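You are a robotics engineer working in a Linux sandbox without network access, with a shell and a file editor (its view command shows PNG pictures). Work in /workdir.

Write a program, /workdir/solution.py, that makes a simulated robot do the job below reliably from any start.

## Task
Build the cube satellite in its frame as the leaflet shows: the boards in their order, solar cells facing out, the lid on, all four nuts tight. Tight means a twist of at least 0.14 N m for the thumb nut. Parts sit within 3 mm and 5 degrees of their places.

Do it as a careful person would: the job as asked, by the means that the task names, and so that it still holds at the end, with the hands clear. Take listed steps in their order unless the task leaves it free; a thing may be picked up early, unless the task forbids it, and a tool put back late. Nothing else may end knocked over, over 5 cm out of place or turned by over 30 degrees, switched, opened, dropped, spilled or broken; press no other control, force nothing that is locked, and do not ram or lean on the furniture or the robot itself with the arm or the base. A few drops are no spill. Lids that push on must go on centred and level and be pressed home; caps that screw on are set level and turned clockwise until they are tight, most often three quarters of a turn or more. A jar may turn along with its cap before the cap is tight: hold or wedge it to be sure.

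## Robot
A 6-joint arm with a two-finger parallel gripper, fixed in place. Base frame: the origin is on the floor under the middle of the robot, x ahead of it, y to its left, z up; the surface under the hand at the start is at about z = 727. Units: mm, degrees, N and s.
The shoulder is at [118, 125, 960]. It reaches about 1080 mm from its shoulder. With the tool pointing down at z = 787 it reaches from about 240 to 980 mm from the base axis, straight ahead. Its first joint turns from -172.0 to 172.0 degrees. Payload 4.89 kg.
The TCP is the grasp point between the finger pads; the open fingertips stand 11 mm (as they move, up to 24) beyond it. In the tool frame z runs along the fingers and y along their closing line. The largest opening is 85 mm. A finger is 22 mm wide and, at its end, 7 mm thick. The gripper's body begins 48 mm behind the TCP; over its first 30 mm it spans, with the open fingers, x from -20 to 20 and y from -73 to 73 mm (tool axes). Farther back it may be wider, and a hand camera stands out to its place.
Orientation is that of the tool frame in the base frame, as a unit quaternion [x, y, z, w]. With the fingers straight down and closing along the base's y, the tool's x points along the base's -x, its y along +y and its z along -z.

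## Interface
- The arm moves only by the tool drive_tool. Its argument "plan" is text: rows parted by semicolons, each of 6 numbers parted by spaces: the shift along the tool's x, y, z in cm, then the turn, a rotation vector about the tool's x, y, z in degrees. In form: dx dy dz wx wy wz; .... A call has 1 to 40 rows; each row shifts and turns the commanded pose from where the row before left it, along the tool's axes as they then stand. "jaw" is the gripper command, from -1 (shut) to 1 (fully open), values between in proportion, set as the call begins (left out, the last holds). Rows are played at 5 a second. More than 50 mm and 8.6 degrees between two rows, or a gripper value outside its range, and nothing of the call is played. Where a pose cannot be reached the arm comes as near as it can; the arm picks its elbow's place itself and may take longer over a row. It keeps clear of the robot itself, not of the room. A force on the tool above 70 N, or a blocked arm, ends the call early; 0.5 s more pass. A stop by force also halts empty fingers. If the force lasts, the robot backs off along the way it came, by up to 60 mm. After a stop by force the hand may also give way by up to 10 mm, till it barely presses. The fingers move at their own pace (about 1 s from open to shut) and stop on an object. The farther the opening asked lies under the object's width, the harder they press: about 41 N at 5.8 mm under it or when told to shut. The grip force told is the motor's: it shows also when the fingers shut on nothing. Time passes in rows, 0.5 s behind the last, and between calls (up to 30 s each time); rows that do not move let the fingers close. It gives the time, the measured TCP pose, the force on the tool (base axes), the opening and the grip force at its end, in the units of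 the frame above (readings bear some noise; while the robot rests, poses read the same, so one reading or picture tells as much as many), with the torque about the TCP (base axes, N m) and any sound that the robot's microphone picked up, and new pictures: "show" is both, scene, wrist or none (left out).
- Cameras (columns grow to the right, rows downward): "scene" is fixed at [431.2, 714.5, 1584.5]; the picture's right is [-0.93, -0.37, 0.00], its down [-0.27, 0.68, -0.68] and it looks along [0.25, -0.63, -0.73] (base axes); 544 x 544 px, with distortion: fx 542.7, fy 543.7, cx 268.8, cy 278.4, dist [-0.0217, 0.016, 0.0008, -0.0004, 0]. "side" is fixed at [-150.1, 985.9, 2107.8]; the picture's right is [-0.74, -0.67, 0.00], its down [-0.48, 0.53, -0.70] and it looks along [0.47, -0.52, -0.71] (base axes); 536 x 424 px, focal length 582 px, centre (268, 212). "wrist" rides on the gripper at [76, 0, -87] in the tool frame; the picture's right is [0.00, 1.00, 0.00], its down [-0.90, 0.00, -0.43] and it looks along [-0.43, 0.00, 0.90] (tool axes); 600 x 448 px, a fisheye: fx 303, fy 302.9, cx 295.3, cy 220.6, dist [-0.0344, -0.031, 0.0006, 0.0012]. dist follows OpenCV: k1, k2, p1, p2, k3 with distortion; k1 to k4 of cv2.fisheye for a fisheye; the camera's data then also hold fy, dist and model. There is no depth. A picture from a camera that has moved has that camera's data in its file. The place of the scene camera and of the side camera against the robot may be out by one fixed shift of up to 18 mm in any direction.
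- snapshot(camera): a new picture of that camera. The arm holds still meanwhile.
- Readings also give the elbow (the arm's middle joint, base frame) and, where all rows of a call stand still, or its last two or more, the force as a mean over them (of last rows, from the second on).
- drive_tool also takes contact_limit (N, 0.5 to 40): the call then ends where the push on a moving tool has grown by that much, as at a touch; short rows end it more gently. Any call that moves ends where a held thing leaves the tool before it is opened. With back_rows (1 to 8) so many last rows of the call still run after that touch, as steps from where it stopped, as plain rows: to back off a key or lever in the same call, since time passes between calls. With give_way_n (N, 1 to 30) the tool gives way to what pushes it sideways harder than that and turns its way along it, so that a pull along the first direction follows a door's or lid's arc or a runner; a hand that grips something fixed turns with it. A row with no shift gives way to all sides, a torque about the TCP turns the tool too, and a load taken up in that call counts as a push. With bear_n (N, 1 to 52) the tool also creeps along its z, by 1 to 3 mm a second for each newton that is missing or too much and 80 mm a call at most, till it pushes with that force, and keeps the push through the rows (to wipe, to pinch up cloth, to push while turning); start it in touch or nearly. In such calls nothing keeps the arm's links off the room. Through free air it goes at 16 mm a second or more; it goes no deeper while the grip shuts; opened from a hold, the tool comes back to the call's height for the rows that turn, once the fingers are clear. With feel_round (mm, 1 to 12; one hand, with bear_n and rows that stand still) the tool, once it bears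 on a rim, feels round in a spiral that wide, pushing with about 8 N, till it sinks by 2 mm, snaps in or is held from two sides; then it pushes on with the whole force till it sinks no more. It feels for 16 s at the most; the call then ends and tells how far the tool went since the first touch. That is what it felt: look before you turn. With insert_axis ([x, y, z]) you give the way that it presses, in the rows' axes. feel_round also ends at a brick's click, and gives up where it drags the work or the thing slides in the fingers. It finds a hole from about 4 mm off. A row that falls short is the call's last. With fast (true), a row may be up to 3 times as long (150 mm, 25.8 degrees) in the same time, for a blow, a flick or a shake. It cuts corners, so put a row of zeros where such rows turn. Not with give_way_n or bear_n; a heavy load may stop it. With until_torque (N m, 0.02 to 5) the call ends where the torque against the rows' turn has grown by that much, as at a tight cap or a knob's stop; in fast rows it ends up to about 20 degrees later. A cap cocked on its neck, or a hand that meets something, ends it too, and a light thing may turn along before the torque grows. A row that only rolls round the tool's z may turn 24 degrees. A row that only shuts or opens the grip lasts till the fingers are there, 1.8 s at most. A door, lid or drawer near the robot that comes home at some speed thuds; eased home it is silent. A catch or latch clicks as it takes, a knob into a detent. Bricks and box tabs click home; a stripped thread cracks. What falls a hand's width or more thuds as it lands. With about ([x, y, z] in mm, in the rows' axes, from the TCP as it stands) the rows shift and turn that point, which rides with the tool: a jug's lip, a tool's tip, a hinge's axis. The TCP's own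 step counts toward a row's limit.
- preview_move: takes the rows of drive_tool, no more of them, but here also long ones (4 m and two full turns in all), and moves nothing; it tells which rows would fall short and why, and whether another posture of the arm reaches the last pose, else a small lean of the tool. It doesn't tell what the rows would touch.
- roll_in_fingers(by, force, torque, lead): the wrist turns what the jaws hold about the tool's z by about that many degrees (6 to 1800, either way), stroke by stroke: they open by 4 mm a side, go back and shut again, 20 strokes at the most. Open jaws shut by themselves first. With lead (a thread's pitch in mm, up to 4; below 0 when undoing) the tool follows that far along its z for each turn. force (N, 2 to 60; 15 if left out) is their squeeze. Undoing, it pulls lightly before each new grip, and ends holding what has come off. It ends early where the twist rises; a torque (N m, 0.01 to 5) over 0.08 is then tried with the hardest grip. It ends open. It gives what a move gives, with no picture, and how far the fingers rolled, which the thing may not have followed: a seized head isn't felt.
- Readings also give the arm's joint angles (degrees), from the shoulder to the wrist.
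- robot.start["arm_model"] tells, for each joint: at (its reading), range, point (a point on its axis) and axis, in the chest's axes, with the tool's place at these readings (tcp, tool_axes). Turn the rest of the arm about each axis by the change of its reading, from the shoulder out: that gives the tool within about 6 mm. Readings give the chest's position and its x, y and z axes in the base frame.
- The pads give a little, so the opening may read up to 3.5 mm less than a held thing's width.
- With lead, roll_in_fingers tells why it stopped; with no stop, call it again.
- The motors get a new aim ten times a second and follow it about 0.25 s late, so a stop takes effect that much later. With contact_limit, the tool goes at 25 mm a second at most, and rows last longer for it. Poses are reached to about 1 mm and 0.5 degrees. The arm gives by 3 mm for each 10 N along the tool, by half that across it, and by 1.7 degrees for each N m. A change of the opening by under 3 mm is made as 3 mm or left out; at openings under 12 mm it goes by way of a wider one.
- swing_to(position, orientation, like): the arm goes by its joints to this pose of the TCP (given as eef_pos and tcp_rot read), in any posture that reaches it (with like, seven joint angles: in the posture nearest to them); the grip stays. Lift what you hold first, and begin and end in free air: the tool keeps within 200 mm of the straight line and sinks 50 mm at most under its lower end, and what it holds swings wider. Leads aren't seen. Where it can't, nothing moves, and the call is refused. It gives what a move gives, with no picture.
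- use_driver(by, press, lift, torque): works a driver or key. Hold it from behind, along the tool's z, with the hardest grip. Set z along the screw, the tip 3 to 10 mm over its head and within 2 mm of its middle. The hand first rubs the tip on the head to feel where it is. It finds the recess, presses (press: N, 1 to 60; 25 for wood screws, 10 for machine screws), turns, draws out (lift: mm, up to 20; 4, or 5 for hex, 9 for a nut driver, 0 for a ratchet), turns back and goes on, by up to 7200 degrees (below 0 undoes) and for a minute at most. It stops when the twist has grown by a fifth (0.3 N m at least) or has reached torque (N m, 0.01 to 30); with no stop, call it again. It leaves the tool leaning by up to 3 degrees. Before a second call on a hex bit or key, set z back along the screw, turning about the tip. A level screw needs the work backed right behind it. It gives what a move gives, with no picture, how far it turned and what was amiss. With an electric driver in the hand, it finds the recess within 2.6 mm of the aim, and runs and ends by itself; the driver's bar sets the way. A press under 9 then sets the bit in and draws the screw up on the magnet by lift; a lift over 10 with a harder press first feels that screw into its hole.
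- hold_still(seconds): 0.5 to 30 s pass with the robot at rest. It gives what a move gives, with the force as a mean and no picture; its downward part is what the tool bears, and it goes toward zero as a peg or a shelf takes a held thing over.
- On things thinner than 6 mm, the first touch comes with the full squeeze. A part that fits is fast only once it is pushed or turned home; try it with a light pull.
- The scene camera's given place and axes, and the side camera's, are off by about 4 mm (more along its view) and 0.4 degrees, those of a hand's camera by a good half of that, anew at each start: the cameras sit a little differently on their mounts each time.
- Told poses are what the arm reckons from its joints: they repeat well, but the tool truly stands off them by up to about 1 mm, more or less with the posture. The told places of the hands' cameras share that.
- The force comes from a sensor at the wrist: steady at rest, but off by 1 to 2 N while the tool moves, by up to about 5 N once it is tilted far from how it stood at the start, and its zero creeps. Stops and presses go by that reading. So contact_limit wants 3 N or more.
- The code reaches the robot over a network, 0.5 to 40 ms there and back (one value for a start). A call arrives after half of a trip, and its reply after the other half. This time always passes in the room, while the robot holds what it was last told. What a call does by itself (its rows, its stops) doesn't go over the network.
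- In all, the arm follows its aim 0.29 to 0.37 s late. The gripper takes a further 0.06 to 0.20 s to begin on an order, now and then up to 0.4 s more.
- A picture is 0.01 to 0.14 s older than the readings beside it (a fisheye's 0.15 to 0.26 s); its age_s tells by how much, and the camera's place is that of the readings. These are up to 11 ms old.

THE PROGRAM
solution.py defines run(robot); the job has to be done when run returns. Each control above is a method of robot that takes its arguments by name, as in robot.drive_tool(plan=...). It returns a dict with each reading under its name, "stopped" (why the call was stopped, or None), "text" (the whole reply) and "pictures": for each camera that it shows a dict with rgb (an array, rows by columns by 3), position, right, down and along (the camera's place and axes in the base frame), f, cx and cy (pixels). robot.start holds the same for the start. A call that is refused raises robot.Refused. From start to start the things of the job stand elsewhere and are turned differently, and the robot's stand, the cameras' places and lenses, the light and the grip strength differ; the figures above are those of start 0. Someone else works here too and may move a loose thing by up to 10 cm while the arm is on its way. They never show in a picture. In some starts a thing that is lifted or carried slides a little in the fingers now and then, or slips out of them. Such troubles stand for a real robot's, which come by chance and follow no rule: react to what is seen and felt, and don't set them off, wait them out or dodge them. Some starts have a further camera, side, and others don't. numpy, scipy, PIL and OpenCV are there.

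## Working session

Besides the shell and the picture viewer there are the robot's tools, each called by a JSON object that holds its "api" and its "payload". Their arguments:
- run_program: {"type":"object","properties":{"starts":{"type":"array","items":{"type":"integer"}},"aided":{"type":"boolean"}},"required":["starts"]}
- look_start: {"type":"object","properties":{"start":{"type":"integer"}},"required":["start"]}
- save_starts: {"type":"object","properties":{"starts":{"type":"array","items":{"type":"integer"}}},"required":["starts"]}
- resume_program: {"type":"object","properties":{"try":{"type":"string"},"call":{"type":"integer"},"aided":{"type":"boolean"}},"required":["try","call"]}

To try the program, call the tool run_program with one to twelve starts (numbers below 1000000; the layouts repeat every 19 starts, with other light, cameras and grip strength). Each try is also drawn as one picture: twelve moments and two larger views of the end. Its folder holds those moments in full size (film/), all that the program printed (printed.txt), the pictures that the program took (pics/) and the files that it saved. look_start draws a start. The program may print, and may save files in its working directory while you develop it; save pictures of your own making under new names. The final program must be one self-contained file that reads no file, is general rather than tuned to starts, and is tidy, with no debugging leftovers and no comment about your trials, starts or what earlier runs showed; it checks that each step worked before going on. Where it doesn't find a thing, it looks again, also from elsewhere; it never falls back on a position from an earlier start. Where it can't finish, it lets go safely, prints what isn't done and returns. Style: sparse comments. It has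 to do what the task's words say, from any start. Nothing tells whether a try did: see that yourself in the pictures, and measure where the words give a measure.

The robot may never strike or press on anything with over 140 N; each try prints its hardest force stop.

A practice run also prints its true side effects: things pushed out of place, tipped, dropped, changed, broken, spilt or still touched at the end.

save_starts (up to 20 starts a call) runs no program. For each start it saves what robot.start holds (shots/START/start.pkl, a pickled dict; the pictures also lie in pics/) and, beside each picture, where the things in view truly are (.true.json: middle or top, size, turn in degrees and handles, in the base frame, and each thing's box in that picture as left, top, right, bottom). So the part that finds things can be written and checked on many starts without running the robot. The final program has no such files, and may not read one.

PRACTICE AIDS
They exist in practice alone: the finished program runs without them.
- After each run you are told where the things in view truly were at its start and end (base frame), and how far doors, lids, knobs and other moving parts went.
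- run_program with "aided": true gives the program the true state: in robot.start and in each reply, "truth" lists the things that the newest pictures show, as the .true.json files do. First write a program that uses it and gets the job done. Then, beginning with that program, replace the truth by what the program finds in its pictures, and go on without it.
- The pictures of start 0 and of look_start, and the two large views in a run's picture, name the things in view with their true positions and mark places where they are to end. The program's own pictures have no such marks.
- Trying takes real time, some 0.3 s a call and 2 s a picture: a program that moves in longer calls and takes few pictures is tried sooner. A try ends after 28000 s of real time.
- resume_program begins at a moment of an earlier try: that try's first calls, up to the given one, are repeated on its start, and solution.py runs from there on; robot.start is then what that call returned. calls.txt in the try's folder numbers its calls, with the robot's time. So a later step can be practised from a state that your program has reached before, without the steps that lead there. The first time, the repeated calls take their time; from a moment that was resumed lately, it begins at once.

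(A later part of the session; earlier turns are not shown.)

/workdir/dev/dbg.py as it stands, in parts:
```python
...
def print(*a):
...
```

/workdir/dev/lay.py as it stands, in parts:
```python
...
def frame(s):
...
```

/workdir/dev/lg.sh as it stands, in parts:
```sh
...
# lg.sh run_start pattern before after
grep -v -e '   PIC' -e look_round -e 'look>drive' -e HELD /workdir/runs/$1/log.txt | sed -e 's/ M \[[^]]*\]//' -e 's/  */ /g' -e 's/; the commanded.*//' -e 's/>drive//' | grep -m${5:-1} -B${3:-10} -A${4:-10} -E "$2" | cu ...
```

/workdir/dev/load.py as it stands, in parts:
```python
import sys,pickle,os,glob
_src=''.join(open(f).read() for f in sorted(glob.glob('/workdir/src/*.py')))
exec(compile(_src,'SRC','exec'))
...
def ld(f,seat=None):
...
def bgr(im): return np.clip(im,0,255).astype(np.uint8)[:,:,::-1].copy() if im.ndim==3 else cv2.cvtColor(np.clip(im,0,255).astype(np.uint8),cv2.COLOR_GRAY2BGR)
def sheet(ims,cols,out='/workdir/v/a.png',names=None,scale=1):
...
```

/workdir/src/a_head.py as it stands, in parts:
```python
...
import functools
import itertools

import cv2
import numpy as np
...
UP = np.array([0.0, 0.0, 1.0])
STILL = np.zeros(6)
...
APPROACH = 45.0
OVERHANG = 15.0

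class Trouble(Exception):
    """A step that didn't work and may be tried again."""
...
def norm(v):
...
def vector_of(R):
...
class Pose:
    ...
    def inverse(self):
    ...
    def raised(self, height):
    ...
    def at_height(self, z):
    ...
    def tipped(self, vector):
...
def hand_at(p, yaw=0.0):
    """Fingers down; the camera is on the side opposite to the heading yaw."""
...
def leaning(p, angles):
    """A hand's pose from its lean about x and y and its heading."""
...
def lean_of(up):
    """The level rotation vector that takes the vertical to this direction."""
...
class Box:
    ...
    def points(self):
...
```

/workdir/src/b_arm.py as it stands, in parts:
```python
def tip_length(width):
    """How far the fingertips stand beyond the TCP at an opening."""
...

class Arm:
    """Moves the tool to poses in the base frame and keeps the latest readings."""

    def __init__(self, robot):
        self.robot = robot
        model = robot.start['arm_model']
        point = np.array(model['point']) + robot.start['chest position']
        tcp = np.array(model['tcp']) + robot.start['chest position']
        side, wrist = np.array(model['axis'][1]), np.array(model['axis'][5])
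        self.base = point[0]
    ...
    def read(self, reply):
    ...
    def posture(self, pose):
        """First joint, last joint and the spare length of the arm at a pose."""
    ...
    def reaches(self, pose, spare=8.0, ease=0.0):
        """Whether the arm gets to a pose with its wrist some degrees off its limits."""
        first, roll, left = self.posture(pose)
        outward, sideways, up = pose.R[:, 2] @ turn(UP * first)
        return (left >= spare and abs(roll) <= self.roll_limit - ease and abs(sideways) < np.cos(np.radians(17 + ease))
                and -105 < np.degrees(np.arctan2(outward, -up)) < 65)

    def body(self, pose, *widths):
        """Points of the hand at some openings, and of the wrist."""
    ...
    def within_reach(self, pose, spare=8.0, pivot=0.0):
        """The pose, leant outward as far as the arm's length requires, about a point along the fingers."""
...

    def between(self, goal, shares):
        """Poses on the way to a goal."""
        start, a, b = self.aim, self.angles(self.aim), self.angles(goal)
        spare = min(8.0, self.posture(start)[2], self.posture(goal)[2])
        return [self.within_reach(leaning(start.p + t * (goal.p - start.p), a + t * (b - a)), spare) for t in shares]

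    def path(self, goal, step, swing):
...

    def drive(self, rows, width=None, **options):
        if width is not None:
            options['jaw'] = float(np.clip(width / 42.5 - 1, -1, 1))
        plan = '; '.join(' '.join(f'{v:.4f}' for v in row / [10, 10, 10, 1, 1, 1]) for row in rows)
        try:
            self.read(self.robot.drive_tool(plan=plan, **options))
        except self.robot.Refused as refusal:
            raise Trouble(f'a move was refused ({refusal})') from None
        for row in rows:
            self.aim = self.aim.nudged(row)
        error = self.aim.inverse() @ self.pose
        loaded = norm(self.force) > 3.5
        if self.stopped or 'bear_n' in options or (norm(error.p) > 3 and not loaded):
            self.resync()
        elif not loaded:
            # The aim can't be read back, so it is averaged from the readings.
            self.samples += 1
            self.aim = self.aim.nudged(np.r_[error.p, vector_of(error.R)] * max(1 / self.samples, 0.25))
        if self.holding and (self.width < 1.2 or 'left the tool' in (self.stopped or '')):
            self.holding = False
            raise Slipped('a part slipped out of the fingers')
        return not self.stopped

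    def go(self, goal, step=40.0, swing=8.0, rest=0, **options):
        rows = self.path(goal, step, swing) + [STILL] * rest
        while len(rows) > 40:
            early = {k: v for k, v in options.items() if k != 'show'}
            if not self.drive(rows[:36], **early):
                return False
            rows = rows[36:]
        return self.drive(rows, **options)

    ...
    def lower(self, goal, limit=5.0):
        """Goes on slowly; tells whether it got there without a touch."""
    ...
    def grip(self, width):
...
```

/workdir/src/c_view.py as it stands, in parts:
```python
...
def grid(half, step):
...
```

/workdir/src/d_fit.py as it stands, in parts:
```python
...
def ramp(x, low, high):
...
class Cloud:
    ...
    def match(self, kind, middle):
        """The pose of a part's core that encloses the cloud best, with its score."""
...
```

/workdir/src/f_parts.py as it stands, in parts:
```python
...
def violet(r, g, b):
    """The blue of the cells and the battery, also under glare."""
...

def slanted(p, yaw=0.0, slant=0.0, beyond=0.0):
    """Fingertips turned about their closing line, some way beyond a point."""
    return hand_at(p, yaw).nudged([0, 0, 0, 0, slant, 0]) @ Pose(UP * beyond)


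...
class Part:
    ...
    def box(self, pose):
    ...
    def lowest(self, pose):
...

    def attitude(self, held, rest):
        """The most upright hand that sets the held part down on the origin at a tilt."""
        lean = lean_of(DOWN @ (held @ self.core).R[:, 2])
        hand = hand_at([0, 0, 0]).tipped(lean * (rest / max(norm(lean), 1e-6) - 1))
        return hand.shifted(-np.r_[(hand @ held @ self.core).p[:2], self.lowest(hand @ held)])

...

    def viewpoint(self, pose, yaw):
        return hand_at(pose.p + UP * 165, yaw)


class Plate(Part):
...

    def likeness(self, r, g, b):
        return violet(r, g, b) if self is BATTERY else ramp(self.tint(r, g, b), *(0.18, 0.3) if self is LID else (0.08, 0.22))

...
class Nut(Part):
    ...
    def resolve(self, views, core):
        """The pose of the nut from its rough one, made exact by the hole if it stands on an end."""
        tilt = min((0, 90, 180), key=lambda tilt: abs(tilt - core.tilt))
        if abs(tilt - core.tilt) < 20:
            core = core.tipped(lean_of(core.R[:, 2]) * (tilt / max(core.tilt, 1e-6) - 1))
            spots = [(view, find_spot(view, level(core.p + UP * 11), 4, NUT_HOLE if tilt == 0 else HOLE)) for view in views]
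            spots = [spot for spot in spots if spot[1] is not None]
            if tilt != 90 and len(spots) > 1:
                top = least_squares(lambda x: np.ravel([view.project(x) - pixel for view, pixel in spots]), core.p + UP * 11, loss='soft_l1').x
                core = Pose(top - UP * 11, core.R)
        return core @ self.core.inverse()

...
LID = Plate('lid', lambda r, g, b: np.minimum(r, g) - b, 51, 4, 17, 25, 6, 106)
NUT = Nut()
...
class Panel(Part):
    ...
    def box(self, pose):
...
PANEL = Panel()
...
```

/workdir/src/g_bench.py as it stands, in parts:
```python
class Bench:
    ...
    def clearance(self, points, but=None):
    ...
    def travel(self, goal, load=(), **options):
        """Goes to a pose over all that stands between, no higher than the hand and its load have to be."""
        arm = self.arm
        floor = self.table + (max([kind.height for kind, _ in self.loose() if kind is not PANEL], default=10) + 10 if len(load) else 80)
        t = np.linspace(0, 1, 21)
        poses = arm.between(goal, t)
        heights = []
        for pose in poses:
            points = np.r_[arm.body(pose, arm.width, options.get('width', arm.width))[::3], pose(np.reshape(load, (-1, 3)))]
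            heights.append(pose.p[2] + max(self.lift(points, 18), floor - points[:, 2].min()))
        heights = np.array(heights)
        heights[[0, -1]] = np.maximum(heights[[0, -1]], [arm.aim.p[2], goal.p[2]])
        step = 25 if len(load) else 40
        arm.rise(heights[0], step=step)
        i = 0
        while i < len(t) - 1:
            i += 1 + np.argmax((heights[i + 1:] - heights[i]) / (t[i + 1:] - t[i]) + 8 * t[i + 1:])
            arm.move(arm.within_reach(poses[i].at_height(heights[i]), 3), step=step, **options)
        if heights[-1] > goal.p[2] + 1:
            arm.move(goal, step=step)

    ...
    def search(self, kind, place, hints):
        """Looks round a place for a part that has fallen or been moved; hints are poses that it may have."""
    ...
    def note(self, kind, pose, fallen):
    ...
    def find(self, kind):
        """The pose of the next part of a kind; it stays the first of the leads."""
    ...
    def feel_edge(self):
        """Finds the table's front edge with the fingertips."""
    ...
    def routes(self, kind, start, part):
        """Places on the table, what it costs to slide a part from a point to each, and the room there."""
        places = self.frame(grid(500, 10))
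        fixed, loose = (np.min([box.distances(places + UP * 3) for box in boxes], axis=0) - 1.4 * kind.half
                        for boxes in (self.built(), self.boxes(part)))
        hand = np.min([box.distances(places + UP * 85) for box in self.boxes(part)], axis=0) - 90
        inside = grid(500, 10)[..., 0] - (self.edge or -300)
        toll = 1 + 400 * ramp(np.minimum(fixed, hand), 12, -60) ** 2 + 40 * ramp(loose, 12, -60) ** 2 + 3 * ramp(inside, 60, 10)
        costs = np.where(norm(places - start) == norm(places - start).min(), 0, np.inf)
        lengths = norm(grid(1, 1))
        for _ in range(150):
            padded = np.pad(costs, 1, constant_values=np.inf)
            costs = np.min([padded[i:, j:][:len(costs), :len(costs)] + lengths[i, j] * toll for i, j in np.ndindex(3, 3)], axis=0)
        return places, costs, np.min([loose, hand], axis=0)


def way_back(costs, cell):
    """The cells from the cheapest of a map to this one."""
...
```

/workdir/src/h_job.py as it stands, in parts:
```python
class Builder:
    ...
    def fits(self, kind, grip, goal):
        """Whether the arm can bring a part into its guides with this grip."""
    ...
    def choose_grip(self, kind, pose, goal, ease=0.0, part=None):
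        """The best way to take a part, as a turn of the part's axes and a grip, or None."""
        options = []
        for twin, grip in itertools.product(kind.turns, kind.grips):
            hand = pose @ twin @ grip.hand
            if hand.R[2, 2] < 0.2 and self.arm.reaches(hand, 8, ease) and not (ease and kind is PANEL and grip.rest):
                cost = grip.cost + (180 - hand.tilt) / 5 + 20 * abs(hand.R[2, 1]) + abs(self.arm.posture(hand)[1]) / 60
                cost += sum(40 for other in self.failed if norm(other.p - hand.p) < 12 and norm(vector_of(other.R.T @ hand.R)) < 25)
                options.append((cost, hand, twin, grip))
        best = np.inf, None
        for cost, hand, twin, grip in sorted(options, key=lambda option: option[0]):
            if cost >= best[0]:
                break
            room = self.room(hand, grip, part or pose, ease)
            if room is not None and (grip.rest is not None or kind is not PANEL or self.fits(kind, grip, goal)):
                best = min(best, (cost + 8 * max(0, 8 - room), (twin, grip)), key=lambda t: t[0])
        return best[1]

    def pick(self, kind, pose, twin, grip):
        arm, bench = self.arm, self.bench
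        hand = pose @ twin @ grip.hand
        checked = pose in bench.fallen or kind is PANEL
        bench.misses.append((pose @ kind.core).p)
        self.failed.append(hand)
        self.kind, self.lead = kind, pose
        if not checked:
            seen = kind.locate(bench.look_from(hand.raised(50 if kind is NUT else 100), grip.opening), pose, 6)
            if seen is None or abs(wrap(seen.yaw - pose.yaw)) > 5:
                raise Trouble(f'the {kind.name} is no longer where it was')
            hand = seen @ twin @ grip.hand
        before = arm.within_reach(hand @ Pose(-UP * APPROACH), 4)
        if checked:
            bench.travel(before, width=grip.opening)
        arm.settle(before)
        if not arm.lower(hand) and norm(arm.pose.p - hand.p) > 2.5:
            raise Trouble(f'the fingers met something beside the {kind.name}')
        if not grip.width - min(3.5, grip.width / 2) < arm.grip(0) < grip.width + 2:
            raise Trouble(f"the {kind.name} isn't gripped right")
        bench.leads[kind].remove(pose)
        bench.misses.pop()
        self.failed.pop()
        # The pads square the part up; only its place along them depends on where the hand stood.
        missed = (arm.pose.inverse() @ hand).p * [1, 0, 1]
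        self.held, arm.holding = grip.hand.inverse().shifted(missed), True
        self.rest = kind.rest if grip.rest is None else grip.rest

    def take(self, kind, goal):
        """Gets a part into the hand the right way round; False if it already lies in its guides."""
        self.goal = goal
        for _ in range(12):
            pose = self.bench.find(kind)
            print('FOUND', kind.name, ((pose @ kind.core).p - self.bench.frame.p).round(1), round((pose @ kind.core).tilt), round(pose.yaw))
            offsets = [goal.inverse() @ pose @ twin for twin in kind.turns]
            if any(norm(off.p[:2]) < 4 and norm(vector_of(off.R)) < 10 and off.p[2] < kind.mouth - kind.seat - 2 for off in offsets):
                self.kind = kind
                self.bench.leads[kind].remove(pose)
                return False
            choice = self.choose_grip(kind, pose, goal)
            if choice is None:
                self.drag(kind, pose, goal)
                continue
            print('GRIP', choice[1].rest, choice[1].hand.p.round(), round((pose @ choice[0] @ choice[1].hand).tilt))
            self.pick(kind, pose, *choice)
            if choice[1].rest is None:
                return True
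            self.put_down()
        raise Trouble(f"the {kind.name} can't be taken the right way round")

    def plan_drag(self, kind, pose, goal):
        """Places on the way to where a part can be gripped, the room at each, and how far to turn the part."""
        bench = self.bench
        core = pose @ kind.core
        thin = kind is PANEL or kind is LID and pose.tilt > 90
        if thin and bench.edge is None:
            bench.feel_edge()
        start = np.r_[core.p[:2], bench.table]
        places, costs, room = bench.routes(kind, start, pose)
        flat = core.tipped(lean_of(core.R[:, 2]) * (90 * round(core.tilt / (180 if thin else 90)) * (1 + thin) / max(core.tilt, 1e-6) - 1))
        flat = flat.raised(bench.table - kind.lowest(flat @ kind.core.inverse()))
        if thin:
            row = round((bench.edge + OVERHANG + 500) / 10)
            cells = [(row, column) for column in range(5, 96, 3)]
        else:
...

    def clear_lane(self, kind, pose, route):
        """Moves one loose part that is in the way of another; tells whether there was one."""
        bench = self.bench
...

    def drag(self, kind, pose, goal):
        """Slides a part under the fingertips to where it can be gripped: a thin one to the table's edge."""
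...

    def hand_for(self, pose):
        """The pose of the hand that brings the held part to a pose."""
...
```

```bash
cd /workdir && python3 - <<'E'
import sys; sys.path.insert(0,'dev')
from load import *
fs=sorted(glob.glob('runs/030_start6/0*.pkl'))
sel=[f for f in fs if 'round' in f][4:24:2][:8]
vs=[ld(f) for f in sel]
for v in vs: print(v.name, v.d['time'], [((t['centre']-v.d['frame'][0]).round().tolist(),t['tilt']) for t in v.truth if 'panel' in t['name'] or 'lid' in t['name']])
sheet([bgr(v.rgb) for v in vs],4,names=[v.name for v in vs],scale=0.7)
E
```

```text
032_examine_round 252.4 [([31.0, -141.0, 5.0], 92), ([-80.0, -321.0, 50.0], 1), ([-80.0, -369.0, 50.0], 1), ([-80.0, -415.0, 50.0], 1), ([-66.0, -163.0, 9.0], 0)]
034_examine_round 260.7 [([31.0, -141.0, 5.0], 92), ([-80.0, -321.0, 50.0], 1), ([-80.0, -369.0, 50.0], 1), ([-80.0, -415.0, 50.0], 1), ([-66.0, -163.0, 9.0], 0)]
036_examine_round 344.9 [([64.0, -323.0, 2.0], 90), ([-79.0, -321.0, 50.0], 2), ([-80.0, -369.0, 50.0], 1), ([-80.0, -415.0, 50.0], 1), ([-66.0, -163.0, 9.0], 0)]
038_examine_round 353.3 [([64.0, -323.0, 2.0], 90), ([-79.0, -321.0, 50.0], 2), ([-80.0, -369.0, 50.0], 1), ([-80.0, -415.0, 50.0], 1), ([-66.0, -163.0, 9.0], 0)]
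040_search_round 362.6 [([64.0, -323.0, 2.0], 90), ([-79.0, -321.0, 50.0], 2), ([-80.0, -369.0, 50.0], 1), ([-80.0, -415.0, 50.0], 1), ([-66.0, -163.0, 9.0], 0)]
042_search_round 370.9 [([64.0, -323.0, 2.0], 90), ([-79.0, -321.0, 50.0], 2), ([-80.0, -369.0, 50.0], 1), ([-80.0, -415.0, 50.0], 1), ([-66.0, -163.0, 9.0], 0)]
044_examine_round 381.8 [([64.0, -323.0, 2.0], 90), ([-79.0, -321.0, 50.0], 2), ([-80.0, -369.0, 50.0], 1), ([-80.0, -415.0, 50.0], 1), ([-66.0, -163.0, 9.0], 0)]
046_examine_round 390.1 [([64.0, -323.0, 2.0], 90), ([-79.0, -321.0, 50.0], 2), ([-80.0, -369.0, 50.0], 1), ([-80.0, -415.0, 50.0], 1), ([-66.0, -163.0, 9.0], 0)]
```

View /workdir/v/a.png

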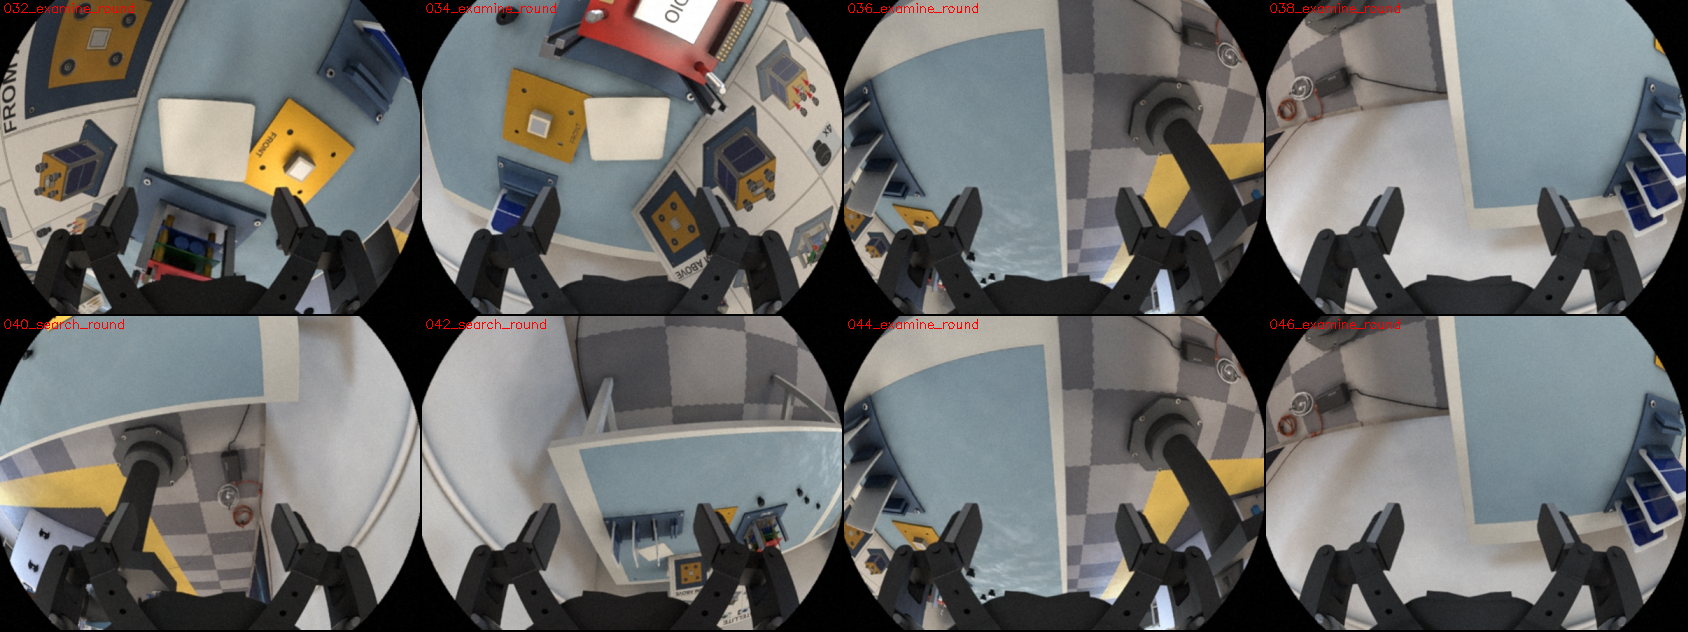

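```bash
cd /workdir && cat > dev/ed.py <<'E'
def sub(f,a,b):
    f='/workdir/src/'+[x for x in ('a_head.py','b_arm.py','c_view.py','d_fit.py','e_frame.py','f_parts.py','g_bench.py','h_job.py') if x[0]==f][0]
    s=open(f).read(); assert s.count(a)==1,(f,a,s.count(a)); open(f,'w').write(s.replace(a,b))
def between(f,a,z,b):
    "replace from the start of a up to (not including) z"
    f='/workdir/src/'+[x for x in ('a_head.py','b_arm.py','c_view.py','d_fit.py','e_frame.py','f_parts.py','g_bench.py','h_job.py') if x[0]==f][0]
    s=open(f).read(); assert s.count(a)==1,(f,a,s.count(a)); i=s.index(a); j=s.index(z,i+1) if z else len(s); open(f,'w').write(s[:i]+b+s[j:])
E
python3 - <<'E'
import sys; sys.path.insert(0,'dev')
from ed import *
sub('a',"import itertools\n","import itertools\nimport re\n")
sub('a',"OVERHANG = 15.0","OVERHANG = 28.0")
sub('b',"""class Arm:
    \"\"\"Moves""","""def plan_of(rows):
    return '; '.join(' '.join(f'{v:.4f}' for v in row / [10, 10, 10, 1, 1, 1]) for row in rows)


class Arm:
    \"\"\"Moves""")
sub('b',"""        return (left >= spare and abs(roll)""","""        return (spare <= left < self.links - 190 and abs(roll)""")
sub('b',"""        plan = '; '.join(' '.join(f'{v:.4f}' for v in row / [10, 10, 10, 1, 1, 1]) for row in rows)
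""","")
sub('b',"drive_tool(plan=plan,","drive_tool(plan=plan_of(rows),")
between('b',"    def between(self, goal, shares):","    def drive(",'''    def between(self, start, goal, shares):
        """Poses on the way to a goal."""
        a, b = self.angles(start), self.angles(goal)
        spare = min(8.0, self.posture(start)[2], self.posture(goal)[2])
        return [self.within_reach(leaning(start.p + t * (goal.p - start.p), a + t * (b - a)), spare) for t in shares]

    def path(self, start, goal, step, swing):
        n = int(np.ceil(max(0.5, norm(goal.p - start.p) / step, norm(self.angles(goal) - self.angles(start)) / swing)))
        poses = [start] + self.between(start, goal, np.arange(1, n) / n)
        steps = [p.inverse() @ q for p, q in zip(poses, poses[1:] + [goal])]
        return [np.r_[s.p, vector_of(s.R)] for s in steps]

    def confirms(self, hand):
        """Whether the robot itself expects to get to a pose along the fingers, coming from above."""
        before = self.within_reach(hand @ Pose(-UP * APPROACH), 4)
        poses = [self.aim, self.within_reach(before.raised(120), 4), before, hand]
        rows = [row for start, goal in zip(poses, poses[1:]) for row in self.path(start, goal, 100, 20)]
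        try:
            short = re.search(r'fall short: [^(]*?(\\d+) \\(', self.robot.preview_move(plan=plan_of(rows))['text'])
        except self.robot.Refused:
            return False
        return not short or int(short[1]) < len(rows) - 1

''')
sub('b',"self.path(goal, step, swing) + [STILL]","self.path(self.aim, goal, step, swing) + [STILL]")
sub('g',"arm.between(goal, t)","arm.between(arm.aim, goal, t)")
sub('h',"""            if room is not None and (grip.rest is not None or kind is not PANEL or self.fits(kind, grip, goal)):
                best = min(best, (cost + 8 * max(0, 8 - room), (twin, grip)), key=lambda t: t[0])
""","""            if room is None or kind is PANEL and grip.rest is None and not self.fits(kind, grip, goal):
                continue
            cost += 8 * max(0, 8 - room)
            if cost < best[0] and self.arm.confirms(hand):
                best = cost, (twin, grip)
""")
sub('h',"""        if not arm.lower(hand) and norm(arm.pose.p - hand.p) > 2.5:
            raise Trouble(f'the fingers met something beside the {kind.name}')
""","""        arm.lower(hand)
        if norm(arm.pose.p - hand.p) > 2.5:
            raise Trouble(f"the fingers don't get to the {kind.name}")
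""")
sub('h',"for _ in range(12):\n            pose = self.bench.find(kind)","for _ in range(16):\n            pose = self.bench.find(kind)")
between('h',"    def plan_drag(","    def clear_lane(",'''    def drag_ends(self, kind, pose, places, costs, room):
        """The cells of the table to which a part is best slid, with the place and the turn that it is to have there."""
        bench = self.bench
        if not kind.lies_flat(pose):
            cells = [cell for cell in np.ndindex(costs.shape) if cell[0] > 24 and room[cell] > 15 and sum(cell) % 4 == 0]
            return [(cell, places[cell], 0) for cell in sorted(cells, key=costs.__getitem__)[:30]]
        x = bench.edge + kind.half - OVERHANG
        cells = [(round(x / 10) + 50, column) for column in range(11, 90, 3)]
        cells.sort(key=lambda cell: costs[cell] + 5 * max(0, 20 - room[cell]))
        return [(cell, bench.frame([x, 10 * cell[1] - 500, 0]), angle) for cell in cells for angle in sorted(range(-90, 91, 10), key=abs)]

    def plan_drag(self, kind, pose, goal):
        """Places on the way to where a part can be gripped, and how far it is to be turned at each."""
        bench = self.bench
        if kind.lies_flat(pose) and bench.edge is None:
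            bench.feel_edge()
        start = np.r_[(pose @ kind.core).p[:2], bench.table]
        places, costs, room = bench.routes(kind, start, pose)
        for cell, end, angle in self.drag_ends(kind, pose, places, costs, room):
            if self.choose_grip(kind, kind.laid(pose, end, angle), goal, 4, pose):
                way = way_back(costs, cell)
                inner = ndimage.uniform_filter1d(places[way], 3, axis=0)[1:-1]
                shares = np.cumsum(np.r_[0, np.clip(room[way][1:-1], 0.2, 30), 1])
                return np.r_[[start], inner, [end]], angle * shares / shares[-1]
        raise Trouble(f"the {kind.name} can't be reached")

''')
between('h',"    def drag(self, kind","    def hand_for(",'''    def choose_drag(self, kind, pose, route, angles):
        """The opening and the poses of the hand that have the most room on a route."""
        arm, bench, core = self.arm, self.bench, pose @ kind.core
        first = arm.posture(hand_at(route[0]))[0]
        options = []
        for width, yaw in itertools.product({0, 60 * kind.lies_flat(pose)}, range(-165, 166, 15)):
            tip = tip_length(width)
            hands = [arm.within_reach(hand_at([*p[:2], core.p[2] + 2 + tip], first + yaw + angle), 8, tip)
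                     for p, angle in zip(route, angles * (width > 0))]
            if all(arm.reaches(hand, 5) for hand in hands):
                room = min(bench.clearance(arm.body(hand, width)[::3], pose) for hand in hands[::3])
                uneven = width * max(abs(hands[0].R[:, 1] @ core.R[:, 2]), *(abs(hand.R[2, 1]) for hand in hands))
                options.append((min(room, 15) - uneven + width / 5 - abs(yaw) / 60, width, hands))
        if not options:
            raise Trouble(f'the {kind.name} lies out of reach')
        return max(options, key=lambda option: option[0])[1:]

    def drag(self, kind, pose, goal):
        """Slides a part under the fingertips some way to where it can be gripped: a flat one to the table's edge."""
        arm, bench = self.arm, self.bench
        route, angles = self.plan_drag(kind, pose, goal)
        if self.clear_lane(kind, pose, route):
            return
        count = 22 if abs((pose @ kind.core).R[2, 2]) > 0.995 or kind is NUT else 7
        if len(route) > 1.4 * count:
            route, angles = route[:count], angles[:count]
        width, hands = self.choose_drag(kind, pose, route, angles)
        print('DRAG', (route[[0, -1]] - bench.frame.p).round().tolist(), len(route), round(angles[-1]), round(hands[0].yaw), width)
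        bench.travel(hands[0].at_height(kind.box(pose).points()[:, 2].max() + tip_length(width) + 12), width=width)
        reached = 0
        if not arm.lower(hands[0].raised(-8), 3):
            for reached in [*range(3, len(hands) - 2, 3), len(hands) - 1]:
                if not arm.go(hands[reached].at_height(arm.aim.p[2]), step=7, swing=4, bear_n=4, contact_limit=12):
                    break
        bench.leads[kind].remove(pose)
        bench.note(kind, kind.laid(pose, route[reached], angles[reached]), True)
        arm.go(arm.within_reach(arm.aim.raised(40), 3), step=8)

''')
sub('f',"""    def attitude(self, held, rest):""",'''    def lies_flat(self, pose):
        """Whether the part offers no grip when it lies on the table with this side up."""
        return False

    def laid(self, pose, place, angle):
        """The pose of the part once it has been turned and has settled at a place."""
        core = pose @ self.core
        core = settled(core, (0, 180) if self.lies_flat(pose) else (0, 90, 180)).tipped(UP * angle)
        pose = Pose(place, core.R) @ self.core.inverse()
        return pose.raised(place[2] - self.lowest(pose))

    def attitude(self, held, rest):''')
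sub('f',"""def slanted(p,""",'''def settled(pose, tilts):
    """A pose tipped to the nearest of some tilts."""
    tilt = min(tilts, key=lambda tilt: abs(tilt - pose.tilt))
    return pose.tipped(lean_of(pose.R[:, 2]) * (tilt / max(pose.tilt, 1e-6) - 1))


def slanted(p,''')
sub('f',"""    def likeness(self, r, g, b):
        return violet(r, g, b) if""","""    def lies_flat(self, pose):
        return self is LID and pose.tilt > 90

    def likeness(self, r, g, b):
        return violet(r, g, b) if""")
sub('f',"""    def viewpoint(self, pose, yaw):
        return pose @ hand_at([0, 20, 130], -90)
""","""    def lies_flat(self, pose):
        return True

    def viewpoint(self, pose, yaw):
        return pose @ hand_at([0, 20, 130], -90)
""")
sub('f',"""        tilt = min((0, 90, 180), key=lambda tilt: abs(tilt - core.tilt))
        if abs(tilt - core.tilt) < 20:
            core = core.tipped(lean_of(core.R[:, 2]) * (tilt / max(core.tilt, 1e-6) - 1))
""","""        tilt = round(settled(core, (0, 90, 180)).tilt)
        if abs(tilt - core.tilt) < 20:
            core = settled(core, [tilt])
""")
between('g',"        inside = grid(500, 10)","        costs = np.where",'''        x, y, _ = np.moveaxis(grid(500, 10), -1, 0)
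        reach = self.arm.links + self.arm.knuckle - norm((places - self.arm.base)[..., :2])
        room = np.min([fixed, hand, reach, 370 - np.abs(y)], axis=0)
        toll = 1 + 400 * ramp(room, 12, -100) ** 2 + 8 * ramp(loose, 12, -30) + 3 * ramp(x - (self.edge or -300), 60, 10)
''')
E
cat > dev/mode.py <<'E'
SEED, ROWS = 0, (1, 11)
MODE = lambda rng: [3, 4, 5, 6]
E
dev/build.sh dev/drops.py dev/mode.py
```

```text
1845 solution.py
```

{"api": "run_program", "payload": {"starts": [5,6,8,10], "aided": true}}

```text
start 5: the program ran to its end; ended at 1325 s after 842 calls; force stops 0; side effects: none; picture: runs/032_start5/film.png
truly, at the start (base frame, mm): battery board middle [599.0, 84.0, 749.0], turned 44.0 degrees; computer board middle [785.0, 256.0, 747.0], turned 109.0 degrees; radio board middle [775.0, 123.0, 746.0], turned -157.0 degrees; solar panel middle [685.0, -305.0, 776.0], turned 180.0 degrees; solar panel middle [685.0, -351.0, 776.0], turned 180.0 degrees; solar panel middle [685.0, -399.0, 776.0], turned 180.0 degrees; solar panel middle [685.0, -445.0, 776.0], turned 180.0 degrees; antenna lid middle [765.0, -191.0, 735.0], turned 104.0 degrees; thumb nut middle [667.0, -169.0, 738.0], turned -105.0 degrees; thumb nut middle [495.0, 199.0, 738.0], turned 18.0 degrees; thumb nut middle [619.0, -49.0, 738.0], turned -124.0 degrees; thumb nut middle [478.0, -111.0, 738.0], turned -41.0 degrees
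truly, at the end (base frame, mm): battery board middle [766.0, -31.0, 765.0], turned -90.0 degrees; computer board middle [765.0, -31.0, 787.0], turned -90.0 degrees; radio board middle [766.0, -30.0, 810.0], turned -90.0 degrees; solar panel middle [812.0, -30.0, 787.0], turned 90.0 degrees; solar panel middle [765.0, 16.0, 787.0], turned 180.0 degrees; solar panel middle [766.0, -76.0, 787.0], turned 180.0 degrees; solar panel middle [718.0, -31.0, 787.0], turned 90.0 degrees; antenna lid middle [516.0, -371.0, 735.0], turned 90.0 degrees; thumb nut middle [615.0, -130.0, 738.0], turned -118.0 degrees; thumb nut middle [495.0, 199.0, 738.0], turned 18.0 degrees; thumb nut middle [589.0, -75.0, 737.0], turned 94.0 degrees; thumb nut middle [478.0, -111.0, 738.0], turned -41.0 degrees; leaflet middle [973.0, 54.0, 860.0], turned -89.0 degrees
FELL solar panel [([-114.0, 13.0, 8.0], 96)]
Trouble: dropped on purpose.
FELL solar panel [([-121.0, -206.0, 4.0], 90)]
Trouble: dropped on purpose.
FELL solar panel [([8.0, -267.0, 6.0], 90)]
Trouble: dropped on purpose.
Trouble: the thumb nut isn't gripped right.
FELL solar panel [([-83.0, -360.0, 28.0], 90)]
Trouble: dropped on purpose.
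All done.

start 6: the program ran to its end; ended at 1689 s after 1012 calls; force stops 0; side effects: none; picture: runs/032_start6/film.png
truly, at the start (base frame, mm): battery board middle [680.0, -124.0, 749.0], turned -100.0 degrees; computer board middle [921.0, 87.0, 747.0], turned 110.0 degrees; radio board middle [731.0, 139.0, 746.0], turned -101.0 degrees; solar panel middle [835.0, -355.0, 776.0], turned -180.0 degrees; solar panel middle [835.0, -401.0, 776.0], turned -180.0 degrees; solar panel middle [835.0, -449.0, 776.0], turned 180.0 degrees; solar panel middle [835.0, -495.0, 776.0], turned -180.0 degrees; antenna lid middle [849.0, -243.0, 735.0], turned 87.0 degrees; thumb nut middle [836.0, 92.0, 738.0], turned -21.0 degrees; thumb nut middle [785.0, -128.0, 738.0], turned -163.0 degrees; thumb nut middle [785.0, 24.0, 738.0], turned -92.0 degrees; thumb nut middle [900.0, 213.0, 738.0], turned -6.0 degrees
truly, at the end (base frame, mm): battery board middle [916.0, -80.0, 765.0], turned -90.0 degrees; computer board middle [915.0, -80.0, 787.0], turned -90.0 degrees; radio board middle [915.0, -79.0, 810.0], turned -90.0 degrees; solar panel middle [961.0, -80.0, 787.0], turned -90.0 degrees; solar panel middle [915.0, -34.0, 787.0], turned 0.0 degrees; solar panel middle [915.0, -126.0, 787.0], turned -180.0 degrees; solar panel middle [599.0, -432.0, 728.0], turned 111.0 degrees; antenna lid middle [664.0, -81.0, 735.0], turned 150.0 degrees; thumb nut middle [836.0, 92.0, 738.0], turned -21.0 degrees; thumb nut middle [785.0, -128.0, 738.0], turned -163.0 degrees; thumb nut middle [785.0, 24.0, 738.0], turned -92.0 degrees; thumb nut middle [900.0, 213.0, 738.0], turned -6.0 degrees
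FELL solar panel [([16.0, -109.0, 9.0], 85)]
Trouble: dropped on purpose.
FELL solar panel [([-61.0, -185.0, 1.0], 90)]
Trouble: dropped on purpose.
FELL solar panel [([-20.0, -275.0, 19.0], 90)]
Trouble: dropped on purpose.
FELL solar panel [([-89.0, -331.0, 28.0], 90)]
Trouble: dropped on purpose.
Trouble: the lid isn't gripped right.
Trouble: the arm was stopped on its way.
Trouble: the arm was stopped on its way.
Trouble: the arm was stopped on its way.
Trouble: the arm was stopped on its way.
Trouble: the arm was stopped on its way.
Trouble: the arm was stopped on its way.
Trouble: the arm was stopped on its way.
Trouble: the arm was stopped on its way.
Stopped: front panel a step went wrong too often

start 8: the program ran to its end; ended at 1816 s after 1191 calls; force stops 0; side effects: none; picture: runs/032_start8/film.png
truly, at the start (base frame, mm): battery board middle [676.0, 550.0, 749.0], turned 114.0 degrees; computer board middle [603.0, 387.0, 747.0], turned -95.0 degrees; radio board middle [673.0, 271.0, 746.0], turned -89.0 degrees; solar panel middle [685.0, -155.0, 776.0], turned 180.0 degrees; solar panel middle [685.0, -201.0, 776.0], turned 180.0 degrees; solar panel middle [685.0, -249.0, 776.0], turned 180.0 degrees; solar panel middle [685.0, -295.0, 776.0], turned 180.0 degrees; antenna lid middle [543.0, -45.0, 735.0], turned 83.0 degrees; thumb nut middle [584.0, 160.0, 738.0], turned -39.0 degrees; thumb nut middle [851.0, 311.0, 738.0], turned 91.0 degrees; thumb nut middle [635.0, -34.0, 738.0], turned -152.0 degrees; thumb nut middle [626.0, 169.0, 738.0], turned 154.0 degrees
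truly, at the end (base frame, mm): battery board middle [766.0, 120.0, 765.0], turned -90.0 degrees; computer board middle [765.0, 120.0, 787.0], turned -90.0 degrees; radio board middle [765.0, 119.0, 810.0], turned -90.0 degrees; solar panel middle [811.0, 120.0, 787.0], turned 90.0 degrees; solar panel middle [719.0, 120.0, 787.0], turned -90.0 degrees; solar panel middle [766.0, 166.0, 787.0], turned 0.0 degrees; solar panel middle [766.0, 73.0, 787.0], turned 0.0 degrees; antenna lid middle [514.0, -83.0, 735.0], turned 92.0 degrees; thumb nut middle [584.0, 160.0, 738.0], turned -39.0 degrees; thumb nut middle [851.0, 311.0, 738.0], turned 91.0 degrees; thumb nut middle [554.0, -200.0, 738.0], turned -136.0 degrees; thumb nut middle [626.0, 169.0, 738.0], turned 154.0 degrees; leaflet middle [961.0, 47.0, 860.0], turned -88.0 degrees
FELL solar panel [([-58.0, -197.0, 2.0], 90)]
Trouble: dropped on purpose.
FELL solar panel [([-74.0, -323.0, 50.0], 0)]
Trouble: dropped on purpose.
Trouble: the solar panel doesn't go in.
FELL solar panel [([-74.0, -321.0, 50.0], 3), ([-75.0, -364.0, 34.0], 70)]
Trouble: dropped on purpose.
Trouble: the fingers don't get to the solar panel.
Trouble: the fingers don't get to the solar panel.
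Trouble: the fingers don't get to the solar panel.
Trouble: the solar panel doesn't go in.
FELL solar panel [([-162.0, -144.0, 5.0], 87)]
Trouble: dropped on purpose.
Trouble: the solar panel doesn't go in.
All done.

start 10: the program ran to its end; ended at 1063 s after 507 calls; force stops 0; side effects: cs panel0 is still touched; cs panel2 is still touched; picture: runs/032_start10/film.png
truly, at the start (base frame, mm): battery board middle [712.0, 202.0, 749.0], turned -97.0 degrees; computer board middle [671.0, 382.0, 747.0], turned -138.0 degrees; radio board middle [849.0, 199.0, 746.0], turned -161.0 degrees; solar panel middle [785.0, -255.0, 776.0], turned 180.0 degrees; solar panel middle [785.0, -301.0, 776.0], turned 180.0 degrees; solar panel middle [785.0, -349.0, 776.0], turned 180.0 degrees; solar panel middle [785.0, -395.0, 776.0], turned 180.0 degrees; antenna lid middle [651.0, -243.0, 735.0], turned -169.0 degrees; thumb nut middle [896.0, 388.0, 738.0], turned 126.0 degrees; thumb nut middle [744.0, 120.0, 738.0], turned 159.0 degrees; thumb nut middle [726.0, 18.0, 738.0], turned 131.0 degrees; thumb nut middle [871.0, -189.0, 738.0], turned 21.0 degrees
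truly, at the end (base frame, mm): battery board middle [865.0, 20.0, 765.0], turned -90.0 degrees; computer board middle [865.0, 19.0, 787.0], turned -90.0 degrees; radio board middle [865.0, 20.0, 810.0], turned -90.0 degrees; solar panel middle [788.0, -255.0, 777.0], turned 180.0 degrees; solar panel middle [912.0, 19.0, 787.0], turned -90.0 degrees; solar panel middle [787.0, -262.0, 776.0], turned 180.0 degrees; solar panel middle [785.0, -395.0, 776.0], turned 180.0 degrees; antenna lid middle [651.0, -243.0, 735.0], turned -169.0 degrees; thumb nut middle [896.0, 388.0, 738.0], turned 126.0 degrees; thumb nut middle [744.0, 120.0, 738.0], turned 159.0 degrees; thumb nut middle [726.0, 18.0, 738.0], turned 131.0 degrees; thumb nut middle [871.0, -189.0, 738.0], turned 21.0 degrees
FELL solar panel [([-78.0, -278.0, 50.0], 2)]
Trouble: dropped on purpose.
Trouble: the solar panel doesn't go in.
FELL solar panel [([-78.0, -275.0, 50.0], 3), ([-72.0, -284.0, 50.0], 13)]
Trouble: dropped on purpose.
Trouble: the solar panel isn't gripped right.
Trouble: the solar panel isn't gripped right.
Trouble: the solar panel isn't gripped right.
Trouble: the solar panel isn't gripped right.
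Trouble: the solar panel isn't gripped right.
Trouble: the solar panel isn't gripped right.
Trouble: the solar panel isn't gripped right.
Trouble: the solar panel isn't gripped right.
Trouble: the solar panel isn't gripped right.
Stopped: left panel a step went wrong too often
```

```bash
cd /workdir && cat > dev/ev.py <<'E'
#!/usr/bin/env python3
"ev.py run_start pattern nth before after : compact log around an event"
import sys,re
L=open(f'/workdir/runs/{sys.argv[1]}/log.txt').read().split('\n'); out=[]; last=None
for l in L:
    if l.startswith('   PIC'): pic=l.split()[1]; continue
    if 'look_round' in l and 'stopped' not in l or 'look>drive' in l or 'look>look' in l or not l: continue
    m=re.match(r'([\d.]+) (\S+) p (.*)',l)
    if m:
        who=m[2].replace('>_drive','').replace('>drive','').replace('fit>','').replace('take>','')
        if re.search('travel|rise|settle',who) and 'stopped' not in l and 'reach' not in l and not (len(sys.argv)>6): continue
        r=re.sub(r' M \[[^]]*\]','',m[3]); r=re.sub(r' +',' ',r).replace('[ ','[').replace(' ]',']')
        r=r.replace('the force on the tool changed by as much as was asked','touch').replace('stopped in row','@'); r=re.sub('; the comm.*','',r)
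        l=f'{float(m[1]):.0f} {who} {r[:150]}'
    elif re.match('EXAMINE|STRAYS',l): l=l[:170]+' '+pic
    out.append(l)
idx=[i for i,l in enumerate(out) if re.search(sys.argv[2],l)]
if sys.argv[3]=='all':
    for i in idx: print(out[i])
else:
    i=idx[int(sys.argv[3])]; print('\n'.join(out[max(0,i-int(sys.argv[4])):i+1+int(sys.argv[5])]))
E
chmod +x dev/ev.py; dev/ev.py 032_start5 "gripped right" 0 12 6; echo; dev/ev.py 032_start6 "gripped right" 0 10 30
```

```text
STRAYS solar panel [(0.82, 7, -267, 8), (0.5, 234, -92, 15), (0.3, -27, -350, 163), (0.26, 11, -32, 36), (0.31, 0, 7, 132), (0.44, -73, -411, 57), (0.45, -74, -411, 57),  065_search_round
EXAMINE solar panel 0.81 [   7. -268.    7.] 9 069_examine_round
FOUND solar panel [   6.5 -267.9    7.3] 174 -26
722 drag>clear_lane>pick>lower [764.3 -191.2 757.1] a [-0. 0.1 -166.] F [-0.2 -0.1 0.2] w 43.2 g 0.0 
724 drag>clear_lane>pick>grip [764.2 -191.2 757.1] a [-0. 0.1 -166.] F [-0.1 -0.2 0.5] w 24.9 g 27.0 
733 drag>clear_lane>put_down>lower [515.6 -370.9 757.] a [0. -0. -180.1] F [-0.2 -0.6 0.1] w 24.9 g 27.2 @ 10: touch
734 drag>clear_lane>put_down>release>grip [515.6 -370.9 757.] a [0. -0. -180.1] F [-0.4 -0.4 0.1] w 41.1 g 0.1 
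736 drag>clear_lane>put_down [515.5 -370.8 802.4] a [0. -0. -180.1] F [-0.4 -0.6 -0.8] w 41.1 g 0.1 
EXAMINE solar panel 0.74 [   8. -273.    5.] 4 075_examine_round
FOUND solar panel [   7.  -272.8    5.6] 177 -26
768 drag>clear_lane>pick>lower [667.1 -169.6 761.2] a [0. 0.1 -29.9] F [0.1 -0.7 0.1] w 35.7 g 0.0 
769 drag>clear_lane>pick>grip [667.1 -169.8 762.3] a [0. 0.1 -29.8] F [-0.2 -0.7 -0.1] w 0.0 g 22.0 
Trouble: the thumb nut isn't gripped right.
771 recover>let_go>grip [667.1 -169.8 762.3] a [0. 0.1 -29.8] F [-0.3 -0.7 -0.2] w 24.0 g 0.1 
772 recover>let_go [666.9 -169.8 806.2] a [0. 0.1 -29.8] F [-0.2 -0.7 -1.] w 24.0 g 0.0 
STRAYS thumb nut [(0.73, 1, -145, 10), (0.46, -179, -45, 10), (0.65, 31, -46, 26), (0.58, -46, 31, 26), (0.54, -46, -23, 26), (0.38, -46, -20, 82), (0.45, -46, 29, 74), ( 081_search_round
EXAMINE solar panel 0.76 [   8. -273.    6.] 7 085_examine_round
FOUND solar panel [   7.2 -272.7    5.5] 177 -26
EXAMINE thumb nut 0.77 [   2. -145.   10.] 1 089_examine_round

947 pick>grip [825.2 -495.6 819.] a [0.3 0. 0.1] F [-0.9 0.7 0.9] w 2.7 g 29.3 
FELL solar panel [([-89.0, -331.0, 28.0], 90)]
Trouble: dropped on purpose.
954 recover>let_go>grip [837.6 -380.4 884.4] a [-0.2 -0.2 25.7] F [-0.2 -0.3 0.4] w 24.0 g 0.1 
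956 recover>let_go [837.3 -380.2 929.2] a [-0.2 -0.2 25.7] F [-0.3 0. 0.3] w 24.0 g 0.0 
STRAYS solar panel [(0.85, -89, -331, 29), (0.53, 6, -50, 69), (0.51, 119, -120, 42), (0.48, 174, -273, 45), (0.21, -281, -281, 40), (0.33, -9, -301, 227), (0.28, -169, - 092_search_round
EXAMINE solar panel 0.84 [ -89. -331.   29.] 0 096_examine_round
FOUND solar panel [ -88.6 -331.4   29.3] 180 17
1015 drag>clear_lane>pick>lower [665.3 -360.3 757.1] a [0.1 -0.1 -179.8] F [-0.6 0.1 0.7] w 43.5 g 0.0 
1016 drag>clear_lane>pick>grip [665.4 -360.3 757.3] a [0.1 -0.1 -179.8] F [-0.7 -0.1 0.8] w 0.0 g 27.6 
Trouble: the lid isn't gripped right.
1017 recover>let_go>grip [665.3 -360.3 757.3] a [0.1 -0.1 -179.8] F [-0.7 -0.1 0.8] w 24.0 g 0.1 
1019 recover>let_go [665.5 -360.4 801.9] a [0.1 -0.1 -179.8] F [-0.2 -1. 0.1] w 24.0 g 0.0 
STRAYS lid [(0.85, -216, -365, 2)] 102_search_round
EXAMINE solar panel 0.84 [ -89. -331.   29.] 0 106_examine_round
FOUND solar panel [ -88.7 -331.3   29.5] 180 17
EXAMINE lid 0.84 [-216. -366.    3.] 0 110_examine_round
1090 drag>clear_lane>pick>lower [698.5 -445.5 757.7] a [0.1 0.2 -171.3] F [-0.2 -0.2 0.6] w 42.8 g 0.0 
1091 drag>clear_lane>pick>grip [698.6 -445.4 757.9] a [0.1 0.2 -171.3] F [-0.2 0.1 1.2] w 24.8 g 34.1 
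1101 drag>clear_lane>put_down>lower [664.4 -81. 758.] a [-0.1 0.1 -119.7] F [-1.6 0.3 3.5] w 24.8 g 33.4 @ 10: touch
1102 drag>clear_lane>put_down>release>grip [664.4 -81. 758.] a [0. -0. -119.7] F [-0.9 -0.1 1.] w 41.1 g 0.1 
1104 drag>clear_lane>put_down [664.2 -80.8 803.1] a [0. -0. -119.7] F [0.3 -0.2 0.6] w 41.1 g 0.0 
EXAMINE solar panel 0.84 [ -89. -332.   29.] 1 114_examine_round
FOUND solar panel [ -88.7 -331.3   29.5] 180 17
DRAG [[-89.0, -331.0, 0.0], [-320.0, -330.0, 0.0]] 24 -70 143 60
1132 drag>lower [825.3 -411. 775.8] a [0. 0.1 -37.] F [-0.3 -0.2 0.8] w 60.0 g 0.1 @ 5: touch
1134 drag [796.5 -410.4 775.6] a [-0.1 -0.2 -37.4] F [1.5 -0.7 4.] w 60.0 g 0.8 
1135 drag [764.7 -410.7 773.9] a [-0.1 -0.1 -37.4] F [0.2 -0.2 0.4] w 60.0 g 0.1 
1137 drag [735.2 -410.4 766.4] a [0.5 0.1 -37.4] F [-0.2 -0.5 0.4] w 60.0 g 0.1 
1139 drag [704.6 -410.4 758.6] a [-0.1 0.1 -43.2] F [-0.2 -0.2 -0.4] w 60.0 g 0.1 
1141 drag [675.3 -410.5 749.7] a [-0.2 0.1 -61.3] F [-0.3 0.1 1.] w 60.0 g 0.2 
1143 drag [645.2 -411. 745.6] a [0.1 -0.2 -80.9] F [1.5 -1.5 4.6] w 60.4 g 0.9 
1145 drag [615.4 -409.5 745.7] a [0. -0. -100.4] F [1.5 0.6 6.] w 60.4 g 1.5 
1146 drag [595.3 -410.6 745.7] a [-0.2 -0.1 -107.1] F [1.4 0.6 4.6] w 60.4 g 2.3 
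1148 drag [595.3 -410.5 784.4] a [-0.2 -0.1 -107.1] F [-1.4 -0.1 0.4] w 60.0 g 0.0 
EXAMINE solar panel 0.36 [-356. -360.   30.] 49 118_examine_round
STRAYS solar panel [(0.81, -140, -330, 19), (0.27, -61, -252, 116)] 122_search_round
EXAMINE solar panel 0.83 [-140. -331.   18.] 19 126_examine_round
FOUND solar panel [-140.4 -330.1   18.9] 162 17
DRAG [[-140.0, -330.0, 0.0], [-200.0, -330.0, -0.0]] 7 -2 -174 60
1221 drag>lower [774.6 -410.6 770.] a [-0.2 0.3 6.] F [-0.5 0. 1.1] w 60.0 g 0.1 @ 8: touch
```

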